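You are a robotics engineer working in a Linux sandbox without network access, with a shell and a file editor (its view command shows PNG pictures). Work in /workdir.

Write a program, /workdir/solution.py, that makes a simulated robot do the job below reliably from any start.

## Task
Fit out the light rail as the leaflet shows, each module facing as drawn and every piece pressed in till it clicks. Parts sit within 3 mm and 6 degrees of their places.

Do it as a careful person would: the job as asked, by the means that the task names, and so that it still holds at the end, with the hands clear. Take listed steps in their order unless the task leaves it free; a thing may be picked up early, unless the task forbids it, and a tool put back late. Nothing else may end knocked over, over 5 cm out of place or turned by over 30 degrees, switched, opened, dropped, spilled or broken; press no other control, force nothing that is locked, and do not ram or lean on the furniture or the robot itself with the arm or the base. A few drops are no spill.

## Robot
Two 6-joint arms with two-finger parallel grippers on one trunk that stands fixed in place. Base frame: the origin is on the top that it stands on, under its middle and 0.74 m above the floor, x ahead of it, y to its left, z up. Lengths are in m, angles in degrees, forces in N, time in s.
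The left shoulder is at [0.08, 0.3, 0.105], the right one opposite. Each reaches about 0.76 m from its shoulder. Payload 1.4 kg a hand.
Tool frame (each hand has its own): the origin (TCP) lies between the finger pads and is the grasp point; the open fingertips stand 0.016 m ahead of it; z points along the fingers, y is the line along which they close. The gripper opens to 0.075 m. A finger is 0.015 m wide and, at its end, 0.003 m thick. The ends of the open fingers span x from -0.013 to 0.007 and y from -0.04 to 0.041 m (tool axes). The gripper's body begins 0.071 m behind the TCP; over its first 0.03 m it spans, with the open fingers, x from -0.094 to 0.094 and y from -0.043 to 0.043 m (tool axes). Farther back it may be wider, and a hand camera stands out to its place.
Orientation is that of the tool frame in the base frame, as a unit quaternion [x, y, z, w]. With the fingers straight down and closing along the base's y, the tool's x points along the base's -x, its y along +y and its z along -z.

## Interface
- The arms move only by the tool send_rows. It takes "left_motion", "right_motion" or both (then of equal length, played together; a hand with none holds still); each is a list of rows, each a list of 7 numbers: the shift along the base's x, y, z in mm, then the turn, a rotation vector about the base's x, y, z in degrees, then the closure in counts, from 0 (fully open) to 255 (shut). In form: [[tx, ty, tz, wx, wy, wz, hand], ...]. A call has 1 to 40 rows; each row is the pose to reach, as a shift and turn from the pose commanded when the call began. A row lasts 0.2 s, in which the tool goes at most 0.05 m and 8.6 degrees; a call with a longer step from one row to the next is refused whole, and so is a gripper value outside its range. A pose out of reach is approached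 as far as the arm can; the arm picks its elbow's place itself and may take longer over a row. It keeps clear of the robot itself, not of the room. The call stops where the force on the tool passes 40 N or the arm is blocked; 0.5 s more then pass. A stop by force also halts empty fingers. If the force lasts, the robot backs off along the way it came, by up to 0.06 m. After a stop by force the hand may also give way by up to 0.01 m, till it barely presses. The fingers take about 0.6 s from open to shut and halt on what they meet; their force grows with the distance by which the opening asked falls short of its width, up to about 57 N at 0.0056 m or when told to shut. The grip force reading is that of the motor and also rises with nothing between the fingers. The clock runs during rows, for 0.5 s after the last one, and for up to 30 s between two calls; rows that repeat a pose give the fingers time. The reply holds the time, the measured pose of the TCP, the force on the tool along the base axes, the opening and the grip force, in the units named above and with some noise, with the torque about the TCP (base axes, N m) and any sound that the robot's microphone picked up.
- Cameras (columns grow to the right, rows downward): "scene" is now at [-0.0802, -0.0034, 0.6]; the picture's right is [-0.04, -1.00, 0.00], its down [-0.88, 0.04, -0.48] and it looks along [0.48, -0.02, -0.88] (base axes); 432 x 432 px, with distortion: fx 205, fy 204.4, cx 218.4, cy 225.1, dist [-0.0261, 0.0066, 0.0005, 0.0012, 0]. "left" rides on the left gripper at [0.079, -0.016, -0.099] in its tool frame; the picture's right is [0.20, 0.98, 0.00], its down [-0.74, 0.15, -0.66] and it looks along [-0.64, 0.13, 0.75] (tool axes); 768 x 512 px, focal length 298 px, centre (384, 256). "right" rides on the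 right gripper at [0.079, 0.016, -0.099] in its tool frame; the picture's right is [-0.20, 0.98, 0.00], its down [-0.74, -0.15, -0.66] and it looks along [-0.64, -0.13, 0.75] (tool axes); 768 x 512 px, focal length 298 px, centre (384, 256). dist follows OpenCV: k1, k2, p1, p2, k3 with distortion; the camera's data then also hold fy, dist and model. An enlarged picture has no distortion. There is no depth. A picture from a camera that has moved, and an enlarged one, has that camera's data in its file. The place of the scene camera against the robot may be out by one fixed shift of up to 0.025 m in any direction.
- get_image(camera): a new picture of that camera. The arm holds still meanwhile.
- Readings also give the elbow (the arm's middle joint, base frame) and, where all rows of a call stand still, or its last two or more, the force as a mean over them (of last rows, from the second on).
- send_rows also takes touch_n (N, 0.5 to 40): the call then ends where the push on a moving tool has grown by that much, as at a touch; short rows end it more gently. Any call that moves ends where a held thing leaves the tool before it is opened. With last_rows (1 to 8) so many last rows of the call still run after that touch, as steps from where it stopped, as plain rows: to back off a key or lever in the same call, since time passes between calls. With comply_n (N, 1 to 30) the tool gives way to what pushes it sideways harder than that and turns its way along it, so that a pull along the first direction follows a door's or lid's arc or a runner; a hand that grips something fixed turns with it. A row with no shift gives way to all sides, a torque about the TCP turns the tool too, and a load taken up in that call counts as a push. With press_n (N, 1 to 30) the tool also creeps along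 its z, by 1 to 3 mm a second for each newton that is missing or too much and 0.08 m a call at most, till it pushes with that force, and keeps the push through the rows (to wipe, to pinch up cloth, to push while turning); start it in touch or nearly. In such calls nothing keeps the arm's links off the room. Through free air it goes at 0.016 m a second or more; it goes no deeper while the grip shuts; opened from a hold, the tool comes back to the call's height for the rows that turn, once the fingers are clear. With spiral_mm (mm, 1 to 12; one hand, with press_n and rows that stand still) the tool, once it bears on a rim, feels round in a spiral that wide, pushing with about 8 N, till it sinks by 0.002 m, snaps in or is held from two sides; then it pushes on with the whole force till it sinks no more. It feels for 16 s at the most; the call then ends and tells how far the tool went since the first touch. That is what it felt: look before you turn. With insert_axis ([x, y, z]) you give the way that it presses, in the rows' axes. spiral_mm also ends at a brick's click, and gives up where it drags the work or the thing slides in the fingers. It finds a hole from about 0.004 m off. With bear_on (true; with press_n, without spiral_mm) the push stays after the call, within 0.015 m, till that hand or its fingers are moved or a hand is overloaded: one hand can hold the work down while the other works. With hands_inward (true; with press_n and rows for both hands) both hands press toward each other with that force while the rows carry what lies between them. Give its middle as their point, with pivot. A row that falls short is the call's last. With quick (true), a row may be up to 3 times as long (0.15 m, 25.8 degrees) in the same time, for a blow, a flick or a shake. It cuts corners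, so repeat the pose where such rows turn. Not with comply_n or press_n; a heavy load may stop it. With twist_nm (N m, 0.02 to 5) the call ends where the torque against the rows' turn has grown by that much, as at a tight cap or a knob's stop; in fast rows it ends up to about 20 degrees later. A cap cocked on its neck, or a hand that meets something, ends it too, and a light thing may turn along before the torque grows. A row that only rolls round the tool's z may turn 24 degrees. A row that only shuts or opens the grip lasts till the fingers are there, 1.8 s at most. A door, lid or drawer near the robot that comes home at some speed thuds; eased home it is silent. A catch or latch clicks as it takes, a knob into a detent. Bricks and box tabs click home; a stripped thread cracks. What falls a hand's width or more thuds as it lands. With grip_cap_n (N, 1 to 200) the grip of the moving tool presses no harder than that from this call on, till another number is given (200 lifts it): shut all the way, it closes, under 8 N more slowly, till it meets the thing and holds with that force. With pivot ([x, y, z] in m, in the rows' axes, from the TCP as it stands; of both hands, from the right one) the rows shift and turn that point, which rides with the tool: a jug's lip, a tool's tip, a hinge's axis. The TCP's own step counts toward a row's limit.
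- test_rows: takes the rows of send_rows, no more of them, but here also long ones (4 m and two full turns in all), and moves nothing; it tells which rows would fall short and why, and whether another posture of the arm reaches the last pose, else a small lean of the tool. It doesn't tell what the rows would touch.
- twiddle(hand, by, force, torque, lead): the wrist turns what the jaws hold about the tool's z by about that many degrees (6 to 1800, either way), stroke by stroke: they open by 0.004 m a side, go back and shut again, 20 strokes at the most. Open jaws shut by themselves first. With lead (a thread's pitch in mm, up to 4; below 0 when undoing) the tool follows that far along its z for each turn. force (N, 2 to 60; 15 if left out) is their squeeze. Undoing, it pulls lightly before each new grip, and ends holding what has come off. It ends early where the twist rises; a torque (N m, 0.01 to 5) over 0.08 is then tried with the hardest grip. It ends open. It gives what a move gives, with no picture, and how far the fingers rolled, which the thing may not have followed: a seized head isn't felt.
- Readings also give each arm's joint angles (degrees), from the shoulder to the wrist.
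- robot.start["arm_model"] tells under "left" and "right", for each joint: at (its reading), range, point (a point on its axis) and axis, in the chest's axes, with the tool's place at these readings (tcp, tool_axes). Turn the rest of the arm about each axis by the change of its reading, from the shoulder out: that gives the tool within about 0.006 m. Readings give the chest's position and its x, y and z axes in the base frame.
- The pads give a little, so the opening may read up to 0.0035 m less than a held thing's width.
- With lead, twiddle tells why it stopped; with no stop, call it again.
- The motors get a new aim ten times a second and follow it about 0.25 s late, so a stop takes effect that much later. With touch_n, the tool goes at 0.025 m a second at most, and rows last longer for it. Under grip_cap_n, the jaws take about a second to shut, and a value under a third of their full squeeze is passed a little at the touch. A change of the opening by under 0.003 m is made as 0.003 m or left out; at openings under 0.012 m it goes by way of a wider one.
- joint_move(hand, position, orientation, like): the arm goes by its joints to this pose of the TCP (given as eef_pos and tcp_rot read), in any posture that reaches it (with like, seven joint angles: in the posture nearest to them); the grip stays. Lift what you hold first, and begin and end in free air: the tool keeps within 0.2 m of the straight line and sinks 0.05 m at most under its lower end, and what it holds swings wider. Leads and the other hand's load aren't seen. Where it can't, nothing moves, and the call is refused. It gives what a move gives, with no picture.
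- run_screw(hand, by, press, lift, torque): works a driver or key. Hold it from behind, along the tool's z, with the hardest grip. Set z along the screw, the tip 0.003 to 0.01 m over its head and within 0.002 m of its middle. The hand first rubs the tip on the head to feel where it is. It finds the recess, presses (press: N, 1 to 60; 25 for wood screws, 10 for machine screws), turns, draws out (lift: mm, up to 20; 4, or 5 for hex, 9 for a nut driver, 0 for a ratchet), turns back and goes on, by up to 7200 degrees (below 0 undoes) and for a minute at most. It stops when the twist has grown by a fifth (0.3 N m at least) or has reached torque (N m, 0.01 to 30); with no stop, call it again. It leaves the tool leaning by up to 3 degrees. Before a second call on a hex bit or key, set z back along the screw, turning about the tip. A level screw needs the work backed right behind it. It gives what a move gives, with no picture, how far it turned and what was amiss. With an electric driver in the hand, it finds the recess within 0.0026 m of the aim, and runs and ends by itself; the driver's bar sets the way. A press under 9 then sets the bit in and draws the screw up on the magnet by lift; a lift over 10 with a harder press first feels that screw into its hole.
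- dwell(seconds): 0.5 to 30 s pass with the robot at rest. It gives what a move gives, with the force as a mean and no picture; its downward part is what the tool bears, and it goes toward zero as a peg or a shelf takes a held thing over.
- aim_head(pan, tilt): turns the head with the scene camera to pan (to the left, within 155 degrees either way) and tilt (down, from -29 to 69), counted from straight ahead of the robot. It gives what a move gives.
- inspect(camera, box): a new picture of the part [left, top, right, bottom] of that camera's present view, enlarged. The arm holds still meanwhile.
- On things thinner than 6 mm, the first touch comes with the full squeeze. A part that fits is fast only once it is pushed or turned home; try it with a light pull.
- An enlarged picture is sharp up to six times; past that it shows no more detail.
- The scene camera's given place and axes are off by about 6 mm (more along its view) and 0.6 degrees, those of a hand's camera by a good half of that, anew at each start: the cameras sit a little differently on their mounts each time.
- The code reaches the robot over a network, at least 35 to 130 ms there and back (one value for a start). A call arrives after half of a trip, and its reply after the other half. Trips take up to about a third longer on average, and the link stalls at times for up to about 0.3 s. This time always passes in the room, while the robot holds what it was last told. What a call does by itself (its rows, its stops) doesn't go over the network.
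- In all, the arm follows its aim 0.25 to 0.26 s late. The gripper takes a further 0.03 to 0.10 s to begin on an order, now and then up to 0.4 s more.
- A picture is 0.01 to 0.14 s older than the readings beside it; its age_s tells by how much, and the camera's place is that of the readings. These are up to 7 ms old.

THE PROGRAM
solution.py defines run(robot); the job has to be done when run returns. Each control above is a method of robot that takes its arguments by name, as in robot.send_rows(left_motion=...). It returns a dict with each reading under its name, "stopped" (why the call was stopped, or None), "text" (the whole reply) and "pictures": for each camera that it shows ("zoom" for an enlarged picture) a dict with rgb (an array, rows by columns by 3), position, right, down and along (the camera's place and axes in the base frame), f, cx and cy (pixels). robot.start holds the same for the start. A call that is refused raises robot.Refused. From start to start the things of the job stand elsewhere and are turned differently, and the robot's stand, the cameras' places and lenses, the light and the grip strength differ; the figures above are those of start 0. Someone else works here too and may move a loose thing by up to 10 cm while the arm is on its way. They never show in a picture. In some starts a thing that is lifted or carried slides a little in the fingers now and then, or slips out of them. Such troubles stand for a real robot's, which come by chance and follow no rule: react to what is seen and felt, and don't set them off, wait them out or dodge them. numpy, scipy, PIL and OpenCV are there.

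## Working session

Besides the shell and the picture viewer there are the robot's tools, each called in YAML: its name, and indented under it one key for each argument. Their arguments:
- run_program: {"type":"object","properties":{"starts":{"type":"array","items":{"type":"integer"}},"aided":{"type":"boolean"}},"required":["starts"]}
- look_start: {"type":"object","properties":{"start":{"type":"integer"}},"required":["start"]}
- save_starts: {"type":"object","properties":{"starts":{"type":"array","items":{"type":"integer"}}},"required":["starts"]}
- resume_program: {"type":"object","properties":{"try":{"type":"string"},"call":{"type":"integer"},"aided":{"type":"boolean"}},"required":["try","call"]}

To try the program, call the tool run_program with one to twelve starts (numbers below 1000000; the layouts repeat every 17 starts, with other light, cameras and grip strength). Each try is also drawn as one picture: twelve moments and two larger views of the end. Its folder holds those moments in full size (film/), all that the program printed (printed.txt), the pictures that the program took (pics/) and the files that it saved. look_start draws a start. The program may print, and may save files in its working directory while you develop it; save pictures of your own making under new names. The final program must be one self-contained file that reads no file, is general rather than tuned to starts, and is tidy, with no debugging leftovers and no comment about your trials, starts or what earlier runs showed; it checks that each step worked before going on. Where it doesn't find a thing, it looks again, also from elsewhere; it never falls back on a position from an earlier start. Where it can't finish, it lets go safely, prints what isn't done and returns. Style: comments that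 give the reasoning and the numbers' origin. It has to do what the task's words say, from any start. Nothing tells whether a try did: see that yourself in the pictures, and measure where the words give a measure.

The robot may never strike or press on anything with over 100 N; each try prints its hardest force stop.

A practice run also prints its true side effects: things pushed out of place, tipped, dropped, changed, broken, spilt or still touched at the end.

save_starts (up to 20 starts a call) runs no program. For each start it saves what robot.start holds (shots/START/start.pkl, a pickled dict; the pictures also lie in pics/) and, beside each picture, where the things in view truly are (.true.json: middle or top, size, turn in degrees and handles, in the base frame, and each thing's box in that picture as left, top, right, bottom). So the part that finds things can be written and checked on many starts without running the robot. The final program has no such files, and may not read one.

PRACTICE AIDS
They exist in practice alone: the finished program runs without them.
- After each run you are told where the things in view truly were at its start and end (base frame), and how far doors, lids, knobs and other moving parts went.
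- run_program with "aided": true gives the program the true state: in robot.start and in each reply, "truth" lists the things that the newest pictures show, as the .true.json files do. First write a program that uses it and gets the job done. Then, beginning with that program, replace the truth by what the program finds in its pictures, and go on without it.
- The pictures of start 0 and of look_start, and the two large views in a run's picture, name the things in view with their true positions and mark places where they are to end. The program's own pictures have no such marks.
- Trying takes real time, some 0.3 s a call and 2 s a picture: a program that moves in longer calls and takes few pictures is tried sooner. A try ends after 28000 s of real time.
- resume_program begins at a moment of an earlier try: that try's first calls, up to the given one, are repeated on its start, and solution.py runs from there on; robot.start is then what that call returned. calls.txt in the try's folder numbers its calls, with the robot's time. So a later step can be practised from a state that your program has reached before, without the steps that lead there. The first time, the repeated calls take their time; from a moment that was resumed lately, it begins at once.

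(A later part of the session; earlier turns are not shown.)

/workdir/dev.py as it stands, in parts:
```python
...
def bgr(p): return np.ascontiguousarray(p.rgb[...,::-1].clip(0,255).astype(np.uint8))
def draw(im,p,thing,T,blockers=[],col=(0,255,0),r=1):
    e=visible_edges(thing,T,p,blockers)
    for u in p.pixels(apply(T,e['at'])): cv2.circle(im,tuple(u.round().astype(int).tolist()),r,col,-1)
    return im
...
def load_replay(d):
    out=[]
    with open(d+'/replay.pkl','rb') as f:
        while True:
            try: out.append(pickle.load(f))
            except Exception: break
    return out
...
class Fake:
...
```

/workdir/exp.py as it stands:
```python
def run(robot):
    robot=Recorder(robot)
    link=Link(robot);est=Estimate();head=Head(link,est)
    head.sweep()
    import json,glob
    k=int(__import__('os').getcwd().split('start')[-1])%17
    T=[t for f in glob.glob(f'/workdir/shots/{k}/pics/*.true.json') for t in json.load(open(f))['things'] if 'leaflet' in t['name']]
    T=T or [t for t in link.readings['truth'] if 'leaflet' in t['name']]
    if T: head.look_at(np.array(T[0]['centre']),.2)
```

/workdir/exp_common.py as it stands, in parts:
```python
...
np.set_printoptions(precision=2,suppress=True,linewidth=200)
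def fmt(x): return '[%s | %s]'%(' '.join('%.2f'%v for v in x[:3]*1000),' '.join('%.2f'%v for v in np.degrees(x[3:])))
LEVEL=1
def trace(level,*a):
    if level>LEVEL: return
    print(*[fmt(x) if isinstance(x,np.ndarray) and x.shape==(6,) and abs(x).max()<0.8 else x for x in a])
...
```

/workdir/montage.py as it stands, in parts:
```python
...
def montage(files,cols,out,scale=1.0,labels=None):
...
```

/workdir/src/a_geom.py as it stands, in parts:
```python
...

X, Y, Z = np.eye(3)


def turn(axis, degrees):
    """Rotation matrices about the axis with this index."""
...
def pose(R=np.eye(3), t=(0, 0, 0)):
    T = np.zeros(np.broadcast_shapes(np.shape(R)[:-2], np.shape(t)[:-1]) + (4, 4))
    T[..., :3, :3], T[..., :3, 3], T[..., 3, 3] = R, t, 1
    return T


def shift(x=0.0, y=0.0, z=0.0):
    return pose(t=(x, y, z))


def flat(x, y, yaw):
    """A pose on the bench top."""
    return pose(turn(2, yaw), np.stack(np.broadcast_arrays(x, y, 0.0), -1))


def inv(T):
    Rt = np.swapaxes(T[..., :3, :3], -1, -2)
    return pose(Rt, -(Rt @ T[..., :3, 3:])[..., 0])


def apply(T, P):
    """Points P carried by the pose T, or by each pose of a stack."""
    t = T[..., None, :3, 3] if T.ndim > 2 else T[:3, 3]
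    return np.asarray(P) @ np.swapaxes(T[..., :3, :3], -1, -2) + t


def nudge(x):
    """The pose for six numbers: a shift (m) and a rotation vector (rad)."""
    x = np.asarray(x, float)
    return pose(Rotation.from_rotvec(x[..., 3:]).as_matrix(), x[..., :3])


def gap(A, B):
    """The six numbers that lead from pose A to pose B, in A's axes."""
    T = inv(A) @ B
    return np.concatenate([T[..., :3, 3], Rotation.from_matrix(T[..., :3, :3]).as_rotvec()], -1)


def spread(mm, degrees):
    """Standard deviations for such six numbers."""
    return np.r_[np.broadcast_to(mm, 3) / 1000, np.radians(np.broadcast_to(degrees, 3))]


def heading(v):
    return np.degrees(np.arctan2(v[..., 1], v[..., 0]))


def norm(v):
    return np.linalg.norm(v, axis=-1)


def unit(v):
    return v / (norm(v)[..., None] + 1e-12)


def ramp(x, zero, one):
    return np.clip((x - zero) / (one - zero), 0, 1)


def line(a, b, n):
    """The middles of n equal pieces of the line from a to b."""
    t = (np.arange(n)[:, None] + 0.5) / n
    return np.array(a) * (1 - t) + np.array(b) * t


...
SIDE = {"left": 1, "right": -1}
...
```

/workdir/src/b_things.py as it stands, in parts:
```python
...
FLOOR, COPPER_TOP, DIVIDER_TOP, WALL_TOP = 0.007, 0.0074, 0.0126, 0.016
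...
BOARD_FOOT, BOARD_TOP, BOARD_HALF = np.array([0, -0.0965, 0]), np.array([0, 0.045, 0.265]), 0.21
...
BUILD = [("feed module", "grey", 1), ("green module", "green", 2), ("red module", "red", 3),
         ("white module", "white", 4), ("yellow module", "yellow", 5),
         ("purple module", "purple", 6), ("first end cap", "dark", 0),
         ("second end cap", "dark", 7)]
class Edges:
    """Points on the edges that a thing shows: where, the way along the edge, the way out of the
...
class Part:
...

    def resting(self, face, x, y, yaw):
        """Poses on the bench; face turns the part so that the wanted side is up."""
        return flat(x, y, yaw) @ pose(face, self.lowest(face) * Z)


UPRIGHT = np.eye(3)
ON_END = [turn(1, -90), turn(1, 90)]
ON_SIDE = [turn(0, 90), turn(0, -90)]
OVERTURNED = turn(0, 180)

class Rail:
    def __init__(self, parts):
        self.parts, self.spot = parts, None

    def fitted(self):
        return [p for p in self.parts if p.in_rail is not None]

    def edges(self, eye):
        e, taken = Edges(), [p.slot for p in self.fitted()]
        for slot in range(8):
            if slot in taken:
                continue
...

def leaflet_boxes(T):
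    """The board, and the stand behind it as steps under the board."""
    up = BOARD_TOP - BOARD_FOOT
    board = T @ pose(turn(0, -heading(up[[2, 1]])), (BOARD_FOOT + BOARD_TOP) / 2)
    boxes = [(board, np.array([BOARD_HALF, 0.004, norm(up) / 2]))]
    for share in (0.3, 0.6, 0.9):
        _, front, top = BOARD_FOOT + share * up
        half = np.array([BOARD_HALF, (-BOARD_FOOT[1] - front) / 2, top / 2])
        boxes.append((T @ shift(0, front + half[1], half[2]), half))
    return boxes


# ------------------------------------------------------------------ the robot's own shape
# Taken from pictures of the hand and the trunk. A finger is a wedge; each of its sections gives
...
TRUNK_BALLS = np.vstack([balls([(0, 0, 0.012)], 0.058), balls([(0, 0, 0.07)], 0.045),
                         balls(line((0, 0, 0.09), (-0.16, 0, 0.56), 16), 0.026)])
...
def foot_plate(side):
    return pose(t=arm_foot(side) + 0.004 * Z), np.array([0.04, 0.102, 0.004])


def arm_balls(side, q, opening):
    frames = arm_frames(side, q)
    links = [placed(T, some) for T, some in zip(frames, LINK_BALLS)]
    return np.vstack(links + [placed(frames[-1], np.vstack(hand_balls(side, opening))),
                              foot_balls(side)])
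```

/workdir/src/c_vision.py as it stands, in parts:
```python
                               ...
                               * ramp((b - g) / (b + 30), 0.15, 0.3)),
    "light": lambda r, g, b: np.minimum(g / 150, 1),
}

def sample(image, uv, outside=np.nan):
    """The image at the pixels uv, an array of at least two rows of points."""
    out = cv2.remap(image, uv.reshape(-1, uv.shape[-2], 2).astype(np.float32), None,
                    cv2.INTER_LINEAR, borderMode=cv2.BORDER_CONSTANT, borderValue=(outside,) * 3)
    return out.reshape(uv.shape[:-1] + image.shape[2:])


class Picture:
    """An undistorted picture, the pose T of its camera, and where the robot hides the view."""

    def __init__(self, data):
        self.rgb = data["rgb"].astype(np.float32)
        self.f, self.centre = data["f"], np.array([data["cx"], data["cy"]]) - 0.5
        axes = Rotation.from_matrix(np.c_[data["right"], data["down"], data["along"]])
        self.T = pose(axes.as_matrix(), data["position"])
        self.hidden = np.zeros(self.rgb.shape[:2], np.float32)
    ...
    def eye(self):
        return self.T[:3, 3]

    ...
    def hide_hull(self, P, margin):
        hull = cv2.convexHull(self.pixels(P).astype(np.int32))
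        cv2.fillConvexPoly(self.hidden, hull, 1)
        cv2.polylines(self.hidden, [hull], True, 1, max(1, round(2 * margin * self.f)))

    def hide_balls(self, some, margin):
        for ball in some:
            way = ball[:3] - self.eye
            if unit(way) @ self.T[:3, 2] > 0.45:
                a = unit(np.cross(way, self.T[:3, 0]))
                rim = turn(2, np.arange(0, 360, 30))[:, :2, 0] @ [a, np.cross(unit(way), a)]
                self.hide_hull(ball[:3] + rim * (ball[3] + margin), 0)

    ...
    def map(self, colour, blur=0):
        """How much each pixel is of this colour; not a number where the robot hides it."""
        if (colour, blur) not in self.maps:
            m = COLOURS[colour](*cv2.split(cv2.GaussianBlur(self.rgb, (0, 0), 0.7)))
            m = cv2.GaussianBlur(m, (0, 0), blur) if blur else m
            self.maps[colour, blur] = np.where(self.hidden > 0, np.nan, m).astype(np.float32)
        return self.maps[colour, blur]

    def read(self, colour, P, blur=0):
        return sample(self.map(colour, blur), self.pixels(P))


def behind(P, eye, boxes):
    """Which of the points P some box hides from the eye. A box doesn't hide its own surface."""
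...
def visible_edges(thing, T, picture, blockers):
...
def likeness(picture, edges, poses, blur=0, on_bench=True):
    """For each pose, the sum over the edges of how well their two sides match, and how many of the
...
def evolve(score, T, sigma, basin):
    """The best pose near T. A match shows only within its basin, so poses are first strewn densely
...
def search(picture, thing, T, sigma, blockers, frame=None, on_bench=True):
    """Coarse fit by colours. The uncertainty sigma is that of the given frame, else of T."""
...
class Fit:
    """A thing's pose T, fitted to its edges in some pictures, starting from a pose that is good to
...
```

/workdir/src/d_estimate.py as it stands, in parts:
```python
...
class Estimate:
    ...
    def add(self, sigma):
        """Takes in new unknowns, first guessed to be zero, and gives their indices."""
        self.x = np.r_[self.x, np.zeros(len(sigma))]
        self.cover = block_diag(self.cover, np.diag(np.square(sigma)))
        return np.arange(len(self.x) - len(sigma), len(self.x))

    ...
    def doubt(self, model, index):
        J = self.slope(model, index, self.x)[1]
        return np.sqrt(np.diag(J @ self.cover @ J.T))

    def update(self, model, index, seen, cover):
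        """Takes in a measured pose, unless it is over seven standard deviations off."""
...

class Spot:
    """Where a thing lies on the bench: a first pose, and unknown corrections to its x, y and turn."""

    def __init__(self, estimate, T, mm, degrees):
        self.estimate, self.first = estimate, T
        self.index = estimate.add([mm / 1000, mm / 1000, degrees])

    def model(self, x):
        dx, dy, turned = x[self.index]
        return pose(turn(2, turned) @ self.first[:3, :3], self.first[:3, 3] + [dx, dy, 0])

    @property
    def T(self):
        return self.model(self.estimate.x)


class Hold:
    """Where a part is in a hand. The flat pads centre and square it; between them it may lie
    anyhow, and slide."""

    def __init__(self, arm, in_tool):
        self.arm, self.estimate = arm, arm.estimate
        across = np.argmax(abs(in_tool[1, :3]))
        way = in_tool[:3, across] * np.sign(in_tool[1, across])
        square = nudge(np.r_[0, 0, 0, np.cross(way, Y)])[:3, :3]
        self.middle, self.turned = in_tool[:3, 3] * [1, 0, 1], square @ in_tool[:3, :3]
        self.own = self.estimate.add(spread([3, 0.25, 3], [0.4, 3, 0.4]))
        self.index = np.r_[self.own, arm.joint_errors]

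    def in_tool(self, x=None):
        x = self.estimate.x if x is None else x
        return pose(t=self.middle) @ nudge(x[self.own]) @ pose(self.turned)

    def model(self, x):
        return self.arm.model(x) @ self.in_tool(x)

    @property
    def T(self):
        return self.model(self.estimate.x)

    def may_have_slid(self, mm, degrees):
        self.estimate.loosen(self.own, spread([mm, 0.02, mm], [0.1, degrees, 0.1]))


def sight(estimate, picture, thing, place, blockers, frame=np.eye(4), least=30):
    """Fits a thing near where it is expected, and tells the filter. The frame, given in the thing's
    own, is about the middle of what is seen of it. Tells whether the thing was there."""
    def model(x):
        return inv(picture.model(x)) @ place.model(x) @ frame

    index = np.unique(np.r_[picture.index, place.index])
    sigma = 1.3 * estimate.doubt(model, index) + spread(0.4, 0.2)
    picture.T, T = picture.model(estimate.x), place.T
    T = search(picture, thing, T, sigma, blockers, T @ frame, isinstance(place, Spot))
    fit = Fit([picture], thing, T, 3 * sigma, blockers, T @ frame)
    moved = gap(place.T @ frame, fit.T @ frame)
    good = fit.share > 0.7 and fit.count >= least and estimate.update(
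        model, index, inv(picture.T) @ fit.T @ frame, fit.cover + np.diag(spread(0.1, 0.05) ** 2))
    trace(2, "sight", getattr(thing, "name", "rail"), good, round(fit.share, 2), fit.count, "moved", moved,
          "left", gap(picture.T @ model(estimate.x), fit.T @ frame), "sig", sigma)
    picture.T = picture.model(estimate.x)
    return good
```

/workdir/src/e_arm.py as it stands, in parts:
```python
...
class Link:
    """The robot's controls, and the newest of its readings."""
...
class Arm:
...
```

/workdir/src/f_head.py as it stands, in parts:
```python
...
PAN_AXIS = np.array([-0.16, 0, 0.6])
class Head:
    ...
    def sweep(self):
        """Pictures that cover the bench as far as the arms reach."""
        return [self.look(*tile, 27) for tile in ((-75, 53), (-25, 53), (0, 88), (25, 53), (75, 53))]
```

View /workdir/v/sweep_a.png

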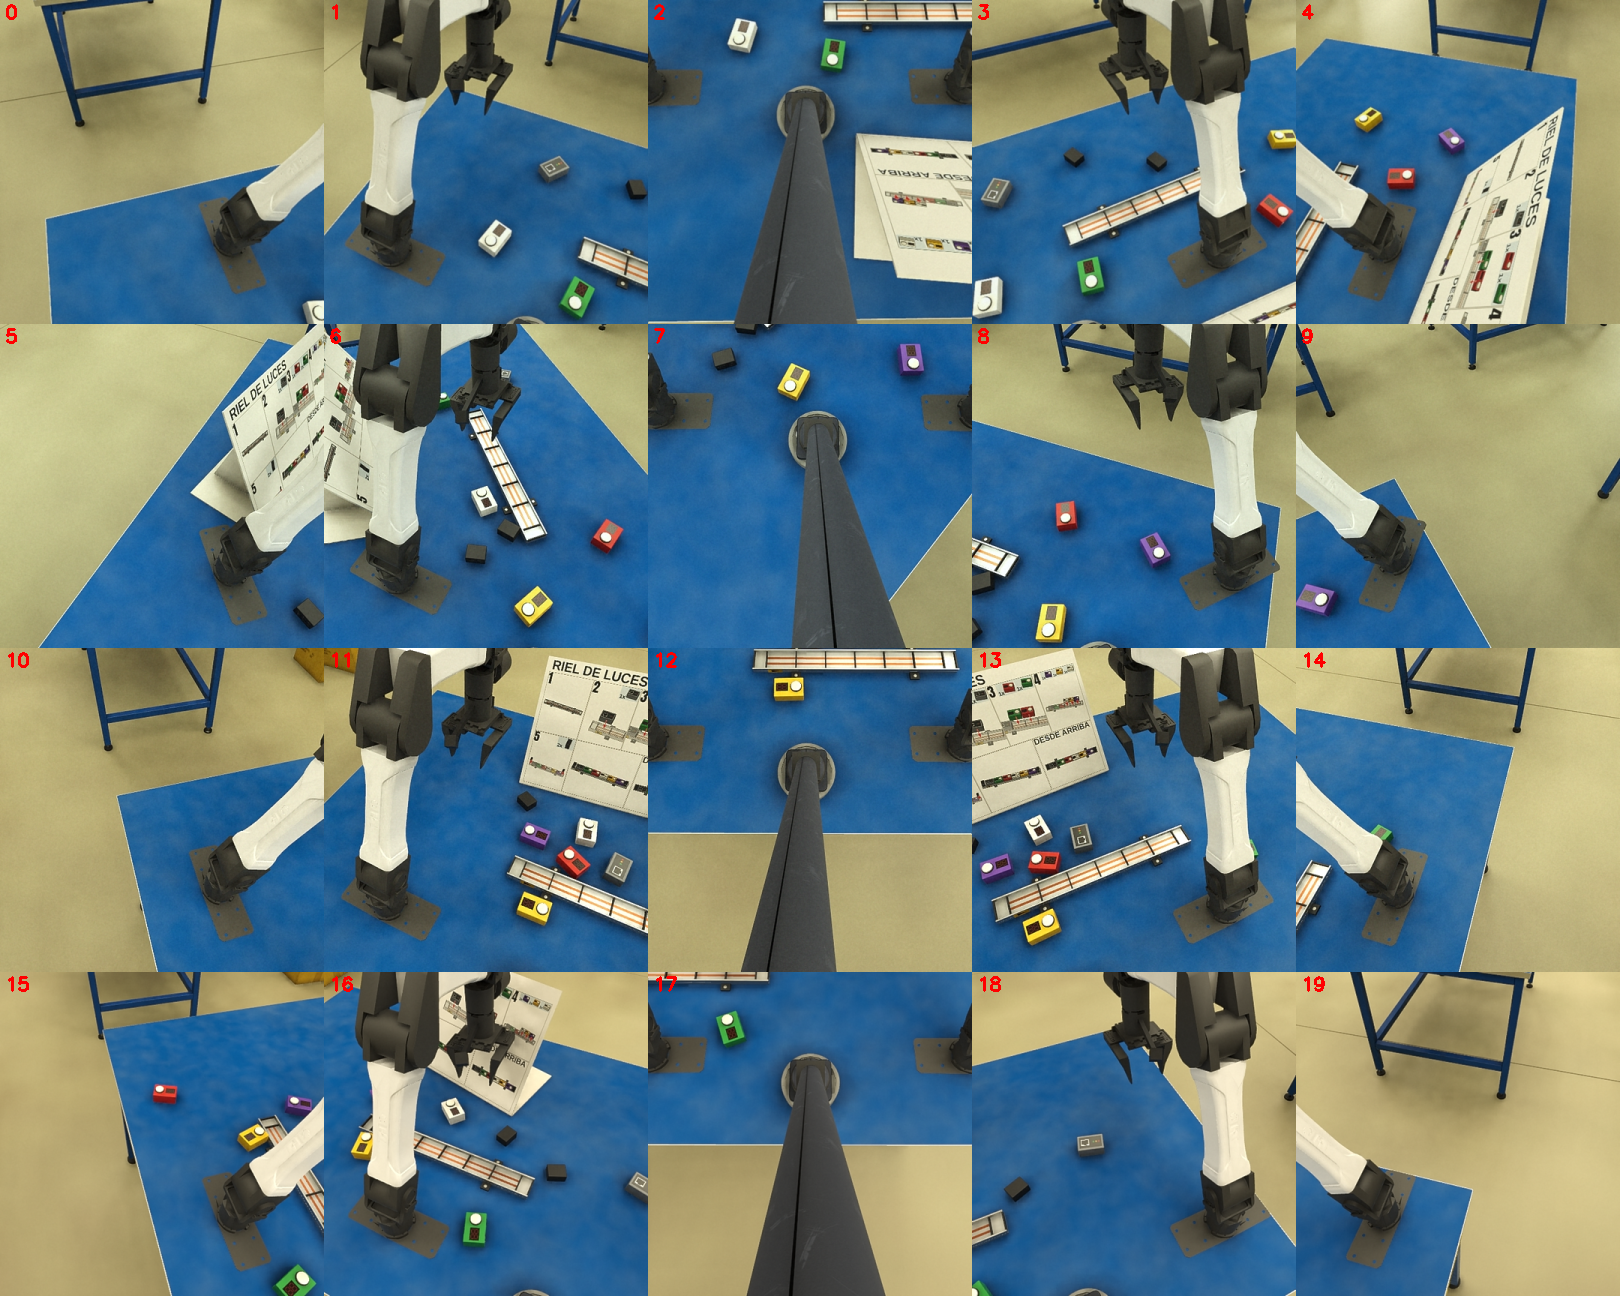

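```bash
cd /workdir && python - <<'EOF'
p='/workdir/src/b_things.py';s=open(p).read()
a=s.index("def leaflet_boxes(");b=s.index("# ------------------------------------------------------------------ the robot's own shape")
s=s[:a]+'''class Leaflet:
    name = "leaflet"
    up = BOARD_TOP - BOARD_FOOT
    board = pose(turn(0, -heading(up[[2, 1]])), (BOARD_FOOT + BOARD_TOP) / 2)

    def __init__(self):
        self.spot = None

    def edges(self, eye):
        e = Edges()
        for s, middle in ((-1, BOARD_FOOT), (1, BOARD_TOP)):
            across = s * BOARD_HALF * X
            e.add(line(middle - across, middle + across, 40), X, s * unit(self.up), "pale", 0.005)
            e.add(line(BOARD_FOOT + across, BOARD_TOP + across, 30), unit(self.up), s * X, "pale", 0.005)
        return e

    def boxes(self, T):
        """The board, and the stand behind it as steps under the board."""
        boxes = [(T @ self.board, np.array([BOARD_HALF, 0.004, norm(self.up) / 2]))]
        for share in (0.05, 0.45, 0.85):
            _, front, top = BOARD_FOOT + share * self.up
            half = np.array([BOARD_HALF, (-BOARD_FOOT[1] - front) / 2, top / 2])
            boxes.append((T @ shift(0, front + half[1], half[2]), half))
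        return boxes


'''+s[b:]
s=s.replace('''class Rail:
''','''class Rail:
    name = "rail"

''')
s=s.replace('''    def resting(self, face, x, y, yaw):''','''    def faces(self):
        """The ways in which it can lie, as far as its shape tells them apart; the usual one first."""
        return [ON_END[0], UPRIGHT, ON_SIDE[0]] if self.is_cap else [UPRIGHT, *ON_SIDE, *ON_END, OVERTURNED]

    def resting(self, face, x, y, yaw):''')
open(p,'w').write(s)

p='/workdir/src/c_vision.py';s=open(p).read()
s=s.replace('''    "light": lambda''','''    "pale": lambda r, g, b: np.minimum(r, b) / 200,
    "light": lambda''')
open(p,'w').write(s)

p='/workdir/src/d_estimate.py';s=open(p).read()
a=s.index("class Spot:");b=s.index("class Hold:")
s=s[:a]+'''class Spot:
    """Where a thing lies: a first pose, and unknown corrections to it along the base's axes.
    Height and tilt are unknown only for a thing that isn't flat on the bench."""

    def __init__(self, estimate, T, mm=50, degrees=15, level=True):
        self.estimate, self.first, self.level = estimate, T, level
        self.free = [0, 1, 5] if level else list(range(6))
        self.index = estimate.add(spread(mm, degrees)[self.free])

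    def model(self, x):
        change = np.zeros(6)
        change[self.free] = x[self.index]
        return pose(nudge(change)[:3, :3] @ self.first[:3, :3], self.first[:3, 3] + change[:3])

    @property
    def T(self):
        return self.model(self.estimate.x)


'''+s[b:]
a=s.index("def sight(")
s=s[:a]+'''def sight(estimate, picture, thing, place, blockers, frame=np.eye(4), sigma=None, least=30):
    """Fits a thing near where it is expected, and tells the filter. The frame, given in the thing's
    own, is about the middle of what is seen of it. Tells whether the thing was there."""
    def model(x):
        return inv(picture.model(x)) @ place.model(x) @ frame

    picture.T, T = picture.model(estimate.x), place.T
    if likeness(picture, visible_edges(thing, T, picture, blockers), T[None])[1][0] < least:
        return False
    index = np.unique(np.r_[picture.index, place.index])
    if sigma is None:
        sigma = 1.3 * estimate.doubt(model, index) + spread(0.4, 0.2)
    T = search(picture, thing, T, sigma, blockers, T @ frame, isinstance(place, Spot))
    fit = Fit([picture], thing, T, 3 * sigma, blockers, T @ frame)
    moved = gap(place.T @ frame, fit.T @ frame)  #DEV
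    good = fit.share > 0.7 and fit.count >= least and estimate.update(
        model, index, inv(picture.T) @ fit.T @ frame, fit.cover + np.diag(spread(0.1, 0.05) ** 2))
    trace(2, "sight", thing.name, good, round(fit.share, 2), fit.count, "moved", moved, "left", gap(picture.T @ model(estimate.x), fit.T @ frame), "sig", sigma)
    picture.T = picture.model(estimate.x)
    return good
'''
open(p,'w').write(s)
EOF
cat > src/g_find.py <<'EOF'
# ------------------------------------------------------------------ finding things anywhere

CELL = 0.005
GRID = np.stack(np.broadcast_arrays(np.arange(-0.35, 0.95, CELL)[:, None],
                                    np.arange(-0.95, 0.95, CELL), 0.0), -1)


def from_above(pictures, colour, height):
    """A colour's map, laid on a level plane; not a number where no picture shows that plane."""
    maps = np.array([picture.read(colour, GRID + height * Z) for picture in pictures])
    seen = np.isfinite(maps).sum(0)
    return (np.nansum(maps, 0) / np.where(seen, seen, np.nan)).astype(np.float32)


def on_grid(grid_map, P):
    return sample(grid_map, (P[..., 1::-1] - GRID[0, 0, 1::-1]) / CELL)


def smoothed(grid_map, size):
    return cv2.blur(np.nan_to_num(grid_map), (round(size / CELL),) * 2)


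def guess_leaflet(pictures):
    """The pose at which the board covers the most paper and the least of anything else."""
    across, up = np.meshgrid(np.linspace(-0.195, 0.195, 9), np.linspace(-0.135, 0.135, 7))
    face = np.c_[across.ravel(), np.zeros(across.size), up.ravel()]

    def score(poses, _=None):
        boards, total = poses @ Leaflet.board, 0
        for picture in pictures:
            way = boards[:, :3, 3] - picture.eye
            area = abs((way * boards[:, :3, 1]).sum(1)) / norm(way) ** 3
            total += area * np.nansum(2 * picture.read("paper", apply(boards, face), 2) - 1, 1)
        return 3 * total * (norm(poses[:, :2, 3] - PAN_AXIS[:2]) > 0.15)

    spots = GRID[::8, ::8][smoothed(from_above(pictures, "paper", 0.13), 0.2)[::8, ::8] > 0.12]
    if not len(spots):
        return None
    poses = flat(spots[:, :1], spots[:, 1:2], np.arange(0, 360, 12)).reshape(-1, 4, 4)
    poses = np.array([evolve(score, T, spread([30, 30, 0.1], [0.01, 0.01, 12]), spread(50, 20))
                      for T in poses[np.argsort(-score(poses))[:6]]])
    trace(2, "leaflet", score(poses))
    return poses[np.argmax(score(poses))] if score(poses).max() > 30 else None


def guess_rail(pictures, rail, blockers):
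    """First a strip of copper and white with bench on both sides, then the pattern along it."""
    copper, white, bench = (from_above(pictures, c, FLOOR) for c in ("copper", "white", "bench"))
    copper, white = smoothed(copper, 0.02), smoothed(white, 0.02)
    strip = np.sqrt(np.minimum(copper, 0.25) * white) * ramp(smoothed(bench, 0.12), 0.1, 0.3)
    seeds = GRID.reshape(-1, 3)[np.argsort(-strip.ravel())[:240:4]]
    poses = flat(seeds[:, :1], seeds[:, 1:2], np.arange(0, 180, 2)).reshape(-1, 1, 4, 4)
    poses = (poses @ pose(t=np.outer(np.arange(-0.18, 0.19, 0.03), X))).reshape(-1, 4, 4)
    middle = apply(poses, line(-0.19 * X, 0.19 * X, 16))
    score = np.nansum(on_grid(strip, middle) - 0.3 * on_grid(bench, middle), 1)
    T = poses[np.argmax(score)]
    views = [(picture, visible_edges(rail, T, picture, blockers)) for picture in pictures]
    views = [view for view in views if likeness(*view, T[None])[1][0] > 20]

    def match(poses, progress):
        blur = round(1.2 * (1 - progress))
        return sum(likeness(*view, poses, blur)[0] for view in views)

    # The camera's unknown height shows as a shift of the rail along the line of sight.
    ray = T[:3, 3] - pictures[0].eye
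    found = [evolve(match, T @ shift(x) @ pose(t=T[:3, :3].T @ ray / ray[2] * z),
                    spread([15, 4, 2], [0.2, 0.2, 1.2]), spread(3, 1))
             for x in (-0.04, 0, 0.04) for z in (-0.02, 0, 0.02)] if views else []
    if not found:
        return None
    found = np.array(found)
    trace(2, "rail", score.max(), match(found, 1))
    return found[np.argmax(match(found, 1))]


def blobs(picture, part, taken, most=3):
    """Middles of patches of the part's colour and size that have bench around them."""
    patch = smoothed(from_above([picture], part.colour, 0.015), 0.025 if part.is_cap else 0.045)
    around = smoothed(from_above([picture], "bench", 0.015), 0.11)
    score = patch * ramp(around, 0.05, 0.5)
    peaks = (score == cv2.dilate(score, np.ones((7, 7)))) & (score > 0.15)
    points = GRID[peaks][np.argsort(-score[peaks])] + 0.015 * Z
    points = points[~behind(points, picture.eye, taken)]
    kept = []
    for point in points:
        if all(norm(point - other) > 0.025 for other in kept):
            kept.append(point)
    return kept[:most]


def match_part(picture, part, faces, middle, blockers, radius=0.012):
    """The best of the poses in which the part can lie near there, and how well it matches (0 to 1)."""
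    steps = np.linspace(-radius, radius, 7)
    offsets = pose(t=np.stack(np.broadcast_arrays(steps[:, None], steps, 0), -1).reshape(-1, 3))
    blur = round(0.0015 * picture.f / norm(middle - picture.eye))
    tried = []
    for face in faces:
        for yaw in range(0, 180 if part.is_cap else 360, 15):
            T = part.resting(face, *middle[:2], yaw)
            edges = visible_edges(part, T, picture, blockers)
            total, count = likeness(picture, edges, offsets @ T, blur)
            tried.append(((total / (count + 15)).max(), (offsets @ T)[np.argmax(total / (count + 15))], face))
    tried.sort(key=lambda entry: -entry[0])
    best = 0, None
    for _, T, face in tried[:3]:
        T = search(picture, part, T, np.abs(np.r_[face.T @ [0.003, 0.003, 0.001], face.T @ [0.005, 0.005, 0.1]]), blockers)
        total, count = likeness(picture, visible_edges(part, T, picture, blockers), T[None])
        if total[0] / (count[0] + 15) > best[0]:
            best = total[0] / (count[0] + 15), part.resting(face, *T[:2, 3], heading((T[:3, :3] @ face.T)[:, 0]))
    return best
EOF
cat > src/h_world.py <<'EOF'
# ------------------------------------------------------------------ the world

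class World:
    """The robot, the things, and what is known of where they are."""

    def __init__(self, robot):
        self.link, self.estimate = Link(robot), Estimate()
        self.head = Head(self.link, self.estimate)
        self.arms = [Arm(self.link, self.estimate, side) for side in SIDE]
        self.parts = [Part(*entry) for entry in BUILD]
        self.rail, self.leaflet = Rail(self.parts), Leaflet()

    def where(self, part):
        if part.in_rail is not None:
            return self.rail.spot.T @ part.in_rail
        return part.spot.T if part.spot else None

    def part_boxes(self, but=None):
        return [box for part in self.parts if part is not but and self.where(part) is not None
                for box in part.boxes(self.where(part))]

    def boxes(self, but=None):
        """All that may hide something from a camera, apart from the robot."""
        return self.part_boxes(but) + [box for thing in (self.rail, self.leaflet)
                                       if thing.spot and thing is not but
                                       for box in thing.boxes(thing.spot.T)]

    def masked(self, picture, own=None):
        """Blanks out the robot, with a margin for what is still unknown of the camera's place."""
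        shift_doubt = self.estimate.cover[self.head.shift_errors, self.head.shift_errors].max() ** 0.5
        margin = 0.004 + (0 if own else shift_doubt)
        picture.hide_balls(TRUNK_BALLS, margin)
        for arm in self.arms:
            body = arm_balls(arm.side, arm.q, arm.opening)
            picture.hide_balls(body[norm(body[:, :3] - picture.eye) > 0.21] if arm is own else body, margin)
            T, half = foot_plate(arm.side)
            corners = apply(T, (half + [margin, margin, 0]) * CORNERS)
            if (unit(corners - picture.eye) @ picture.T[:3, 2]).min() > 0.3:
                picture.hide_hull(corners, 0)
        return picture

    def sight(self, picture, thing, place=None, **options):
        return sight(self.estimate, picture, thing, place or thing.spot, self.boxes(thing), **options)

    def find_leaflet(self, pictures):
        T = guess_leaflet(pictures)
        if T is not None:
            self.leaflet.spot = Spot(self.estimate, flat(*T[:2, 3], heading(T[:3, 0])), 20, 5)
            for picture in pictures:
                self.sight(picture, self.leaflet, frame=Leaflet.board)

    def find_rail(self, pictures):
        T = guess_rail(pictures, self.rail, self.boxes())
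        if T is None:
            return
        ray = T[:3, 3] - pictures[0].eye
        self.rail.spot = Spot(self.estimate, flat(*(T[:3, 3] - ray * T[2, 3] / ray[2])[:2], heading(T[:3, 0])), 40, 3)
        self.guess = T

    def find_part(self, pictures, part, faces):
        options = [(*match_part(picture, part, faces, middle, self.boxes(part)), picture)
                   for picture in pictures for middle in blobs(picture, part, self.boxes(part))]
        trace(2, part.name, [round(o[0], 2) for o in options])
        for quality, T, picture in sorted(options, key=lambda option: -option[0]):
            if quality > 0.4:
                part.spot = Spot(self.estimate, T)
                part.quality = quality
                if self.sight(picture, part, sigma=spread(3, 3)):
                    return True
                part.spot = None
        return False
EOF
python - <<'EOF'
p='/workdir/src/a_geom.py';s=open(p).read()
s=s.replace("X, Y, Z = np.eye(3)\n","X, Y, Z = np.eye(3)\nCORNERS = np.array([(x, y, z) for x in (-1, 1) for y in (-1, 1) for z in (-1, 1)])\n");open(p,'w').write(s)
p='/workdir/dev.py';s=open(p).read()
s=s.replace("def fmt(x)","exec(open('/workdir/exp_common.py').read())\ndef _fmt(x)")
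s+='''
import re
def truth(k):
    """start truth of layout k (dict name -> list of things)"""
    return pickle.load(open('/workdir/truths.pkl','rb'))[k%17]
'''
open(p,'w').write(s)
import pickle,glob,json
exec(open('/workdir/dev.py').read())
TR={}
for k in range(17):
    things=[t for f in glob.glob(f'shots/{k}/pics/*.true.json') for t in json.load(open(f))['things']]
    d=glob.glob(f'runs/01[78]_start{k+17}')[0]
    things+=[t for n,a,r in load_replay(d) for t in r.get('truth',[])]
    u={}
    for t in things: u[t['name'],tuple(np.round(t['centre'],2))]=t
    TR[k]=list(u.values());print(k,len(u),end='; ')
pickle.dump(TR,open('truths.pkl','wb'))
print([t for t in TR[7] if 'leaf' in t['name']],[t for t in TR[11] if 'green' in t['name']])
EOF
cat > t.py <<'EOF'
exec(open('/workdir/dev.py').read())
LEVEL=int(os.environ.get('L',1))
ims=[]
for k in map(int,sys.argv[1:] or range(17)):
    d=glob.glob(f'runs/01[78]_start{k+17}')[0];t0=time.time()
    w=World(Fake(d));P=[w.masked(p) for p in w.head.sweep()]
    w.find_leaflet(P);t1=time.time()
    tl=[t for t in truth(k) if 'leaf' in t['name']]
    L=w.leaflet.spot and w.leaflet.spot.T
    w.find_rail(P);t2=time.time()
    print(k,'leaflet',L is not None and (L[:2,3]*1000).round(),L is not None and round(heading(L[:3,0])),tl and (tl[0]['centre'],tl[0]['yaw']),'rail',w.guess[:3,3]*1000,round(heading(w.guess[:3,0]),1),'t %.1f %.1f'%(t1-t0,t2-t1))
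    for p in P:
        im=bgr(p);im[p.hidden>0]//=2
        if L is not None: draw(im,p,w.leaflet,L,col=(0,0,255))
        draw(im,p,w.rail,w.guess,r=0);ims.append(im)
if len(sys.argv)>1: montage(ims,5,'v/sv.png',0.8)
EOF
python t.py
```

```text
0 9; 1 9; 2 9; 3 9; 4 9; 5 9; 6 9; 7 8; 8 9; 9 9; 10 9; 11 9; 12 9; 13 9; 14 9; 15 9; 16 9; [] [{'name': 'green light module', 'centre': [0.144, -0.399, 0.016], 'size': [0.058, 0.04, 0.032], 'yaw': 74.0, 'tilt': 0, 'foot_top_z': [0.0, 0.033]}]Traceback (most recent call last):
  File "/workdir/t.py", line 10, in <module>
    w.find_rail(P);t2=time.time()
    ~~~~~~~~~~~^^^
  File "/workdir/src/h_world.py", line 53, in find_rail
    T = guess_rail(pictures, self.rail, self.boxes())
  File "/workdir/src/g_find.py", line 55, in guess_rail
    score = np.nansum(on_grid(strip, middle) - 0.3 * on_grid(bench, middle), 1)
                      ~~~~~~~^^^^^^^^^^^^^^^
  File "/workdir/src/g_find.py", line 16, in on_grid
    return sample(grid_map, (P[..., 1::-1] - GRID[0, 0, 1::-1]) / CELL)
  File "/workdir/src/c_vision.py", line 31, in sample
    out = cv2.remap(image, uv.reshape(-1, uv.shape[-2], 2).astype(np.float32), None,
                    cv2.INTER_LINEAR, borderMode=cv2.BORDER_CONSTANT, borderValue=(outside,) * 3)
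cv2.error: OpenCV(4.12.0) /io/opencv/modules/imgproc/src/imgwarp.cpp:1713: error: (-215:Assertion failed) dst.cols < SHRT_MAX && dst.rows < SHRT_MAX && src.cols < SHRT_MAX && src.rows < SHRT_MAX in function 'remap'
```

```bash
cd /workdir && python - <<'EOF'
p='/workdir/src/c_vision.py';s=open(p).read()
a=s.index("def sample(");b=s.index("class Picture:")
s=s[:a]+'''def sample(image, uv, outside=np.nan):
    """The image at the pixels uv. OpenCV wants them as a table with short rows."""
    n = uv.size // 2
    table = np.zeros((n // 256 + 1, 256, 2), np.float32)
    table.reshape(-1, 2)[:n] = uv.reshape(-1, 2)
    out = cv2.remap(image, table, None, cv2.INTER_LINEAR, borderMode=cv2.BORDER_CONSTANT,
                    borderValue=(outside,) * 3)
    return out.reshape(-1, *image.shape[2:])[:n].reshape(uv.shape[:-1] + image.shape[2:])


'''+s[b:]
open(p,'w').write(s)
EOF
export OMP_NUM_THREADS=1 OPENBLAS_NUM_THREADS=1; python t.py
```

```text
0 leaflet [294. 525.] -103 ([0.266, 0.544, 0.133], 36.0) rail [394.9  225.36  21.01] 44.8 t 0.5 1.9
1 leaflet [281. 465.] -129 ([0.301, 0.507, 0.133], 52.0) rail [475.49 164.88   0.41] 44.1 t 0.5 2.0
2 leaflet [ 531. -242.] -88 ([0.546, -0.245, 0.133], -88.0) rail [ 220.85 -148.86   -3.65] 90.0 t 0.5 3.7
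3 leaflet [624. -20.] -130 ([0.633, -0.029, 0.133], -130.0) rail [366.49 266.31  -1.88] 45.1 t 0.5 2.8
4 leaflet [553. -38.] -117 ([0.538, -0.045, 0.133], -117.0) rail [252.21 124.63  -3.02] 45.1 t 0.5 2.8
5 leaflet [534. -79.] -134 ([0.536, -0.091, 0.133], -135.0) rail [313.94 202.82 -14.04] 45.3 t 0.5 2.7
6 leaflet [561. -75.] -97 ([0.572, -0.056, 0.133], -97.0) rail [ 215.51 -113.55    0.67] 89.4 t 0.5 3.8
7 leaflet [-141. -267.] 90 [] rail [ 223.41 -240.28    2.03] 90.5 t 0.5 3.6
8 leaflet [635. -30.] -138 ([0.634, -0.018, 0.133], -138.0) rail [376.9  246.75  -2.2 ] 45.0 t 0.4 2.7
9 leaflet [647.  46.] -154 ([0.645, 0.064, 0.133], -154.0) rail [397.63 246.11   0.92] 45.2 t 0.4 2.8
10 leaflet [ 586. -291.] -87 ([0.592, -0.27, 0.133], -86.0) rail [ 231.17 -217.72   -2.12] 89.7 t 0.4 4.0
11 leaflet [568. -11.] -85 ([0.581, -0.015, 0.133], -85.0) rail [224.72 -92.64  -6.36] 90.5 t 0.6 3.8
12 leaflet [542.  -8.] -138 ([0.557, -0.009, 0.133], -138.0) rail [293.74 189.34  -3.14] 45.7 t 0.4 2.8
13 leaflet [573.  -9.] -128 ([0.568, 0.011, 0.133], -128.0) rail [367.13 233.28  17.76] 44.1 t 0.5 2.9
14 leaflet False False ([0.552, 0.383, 0.133], -104.0) rail [234.36 298.64  18.69] 90.0 t 0.3 3.8
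15 leaflet [559. -50.] -146 ([0.561, -0.025, 0.133], -145.0) rail [306.98 166.78  -1.68] 44.2 t 0.5 3.0
16 leaflet [543. -53.] -120 ([0.529, -0.051, 0.133], -120.0) rail [318.   184.33   3.44] 44.6 t 0.5 3.0
```

```bash
cd /workdir && export OMP_NUM_THREADS=1 OPENBLAS_NUM_THREADS=1; L=2 python t.py 0 1 14 7 | cut -c1-200
```

```text
leaflet [140.69 138.84 118.11 135.01 133.06 109.92]
sight leaflet False 0.84 52 moved [32.73 27.01 -28.16 | -1.20 8.43 16.68] left [32.73 27.01 -28.16 | -1.20 8.43 16.68] sig [31.69 29.00 21.93 | 0.72 3.31 5.96]
rail 2.2649932 [ 60.19  98.66 113.13  66.92 126.21 153.31  66.31 125.27 154.35]
0 leaflet [294. 525.] -103 ([0.266, 0.544, 0.133], 36.0) rail [394.9  225.36  21.01] 44.8 t 0.6 1.9
leaflet [48.1  52.29 44.19 52.6  46.54 37.53]
sight leaflet False 0.68 27 moved [-32.88 -8.93 12.68 | -0.30 2.19 -2.02] left [-32.88 -8.93 12.68 | -0.30 2.19 -2.02] sig [31.54 29.28 21.52 | 0.72 3.31 5.96]
sight leaflet True 0.75 38 moved [-26.13 -7.84 15.49 | 0.30 -1.23 -3.53] left [-5.25 -4.36 7.51 | 0.19 -2.53 -1.32] sig [31.56 29.06 21.79 | 0.72 3.31 5.96]
rail 1.3343871 [ 83.39 129.87 107.6   80.19 129.03 106.49  55.09  72.14  47.5 ]
1 leaflet [281. 465.] -129 ([0.301, 0.507, 0.133], 52.0) rail [475.49 164.88   0.41] 44.1 t 0.5 2.0
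leaflet [28.91 18.62 21.64 20.37 25.7  17.64]
rail 3.758636 [ 63.36  82.51 129.6   71.72 100.85 146.46  51.87  77.46 146.27]
14 leaflet False False ([0.552, 0.383, 0.133], -104.0) rail [234.36 298.64  18.69] 90.0 t 0.3 3.9
leaflet [272.17 265.45 273.28 242.9  249.26 245.03]
sight leaflet False 0.84 81 moved [-35.66 -4.01 3.94 | -3.98 -1.27 -5.10] left [-35.66 -4.01 3.94 | -3.98 -1.27 -5.10] sig [31.57 28.76 21.16 | 0.72 3.31 5.96]
rail 4.3696346 [227.56 291.4  274.17 230.64 290.85 270.09 202.57 243.88 224.18]
7 leaflet [-141. -267.] 90 [] rail [ 223.41 -240.28    2.03] 90.5 t 0.5 3.9
```

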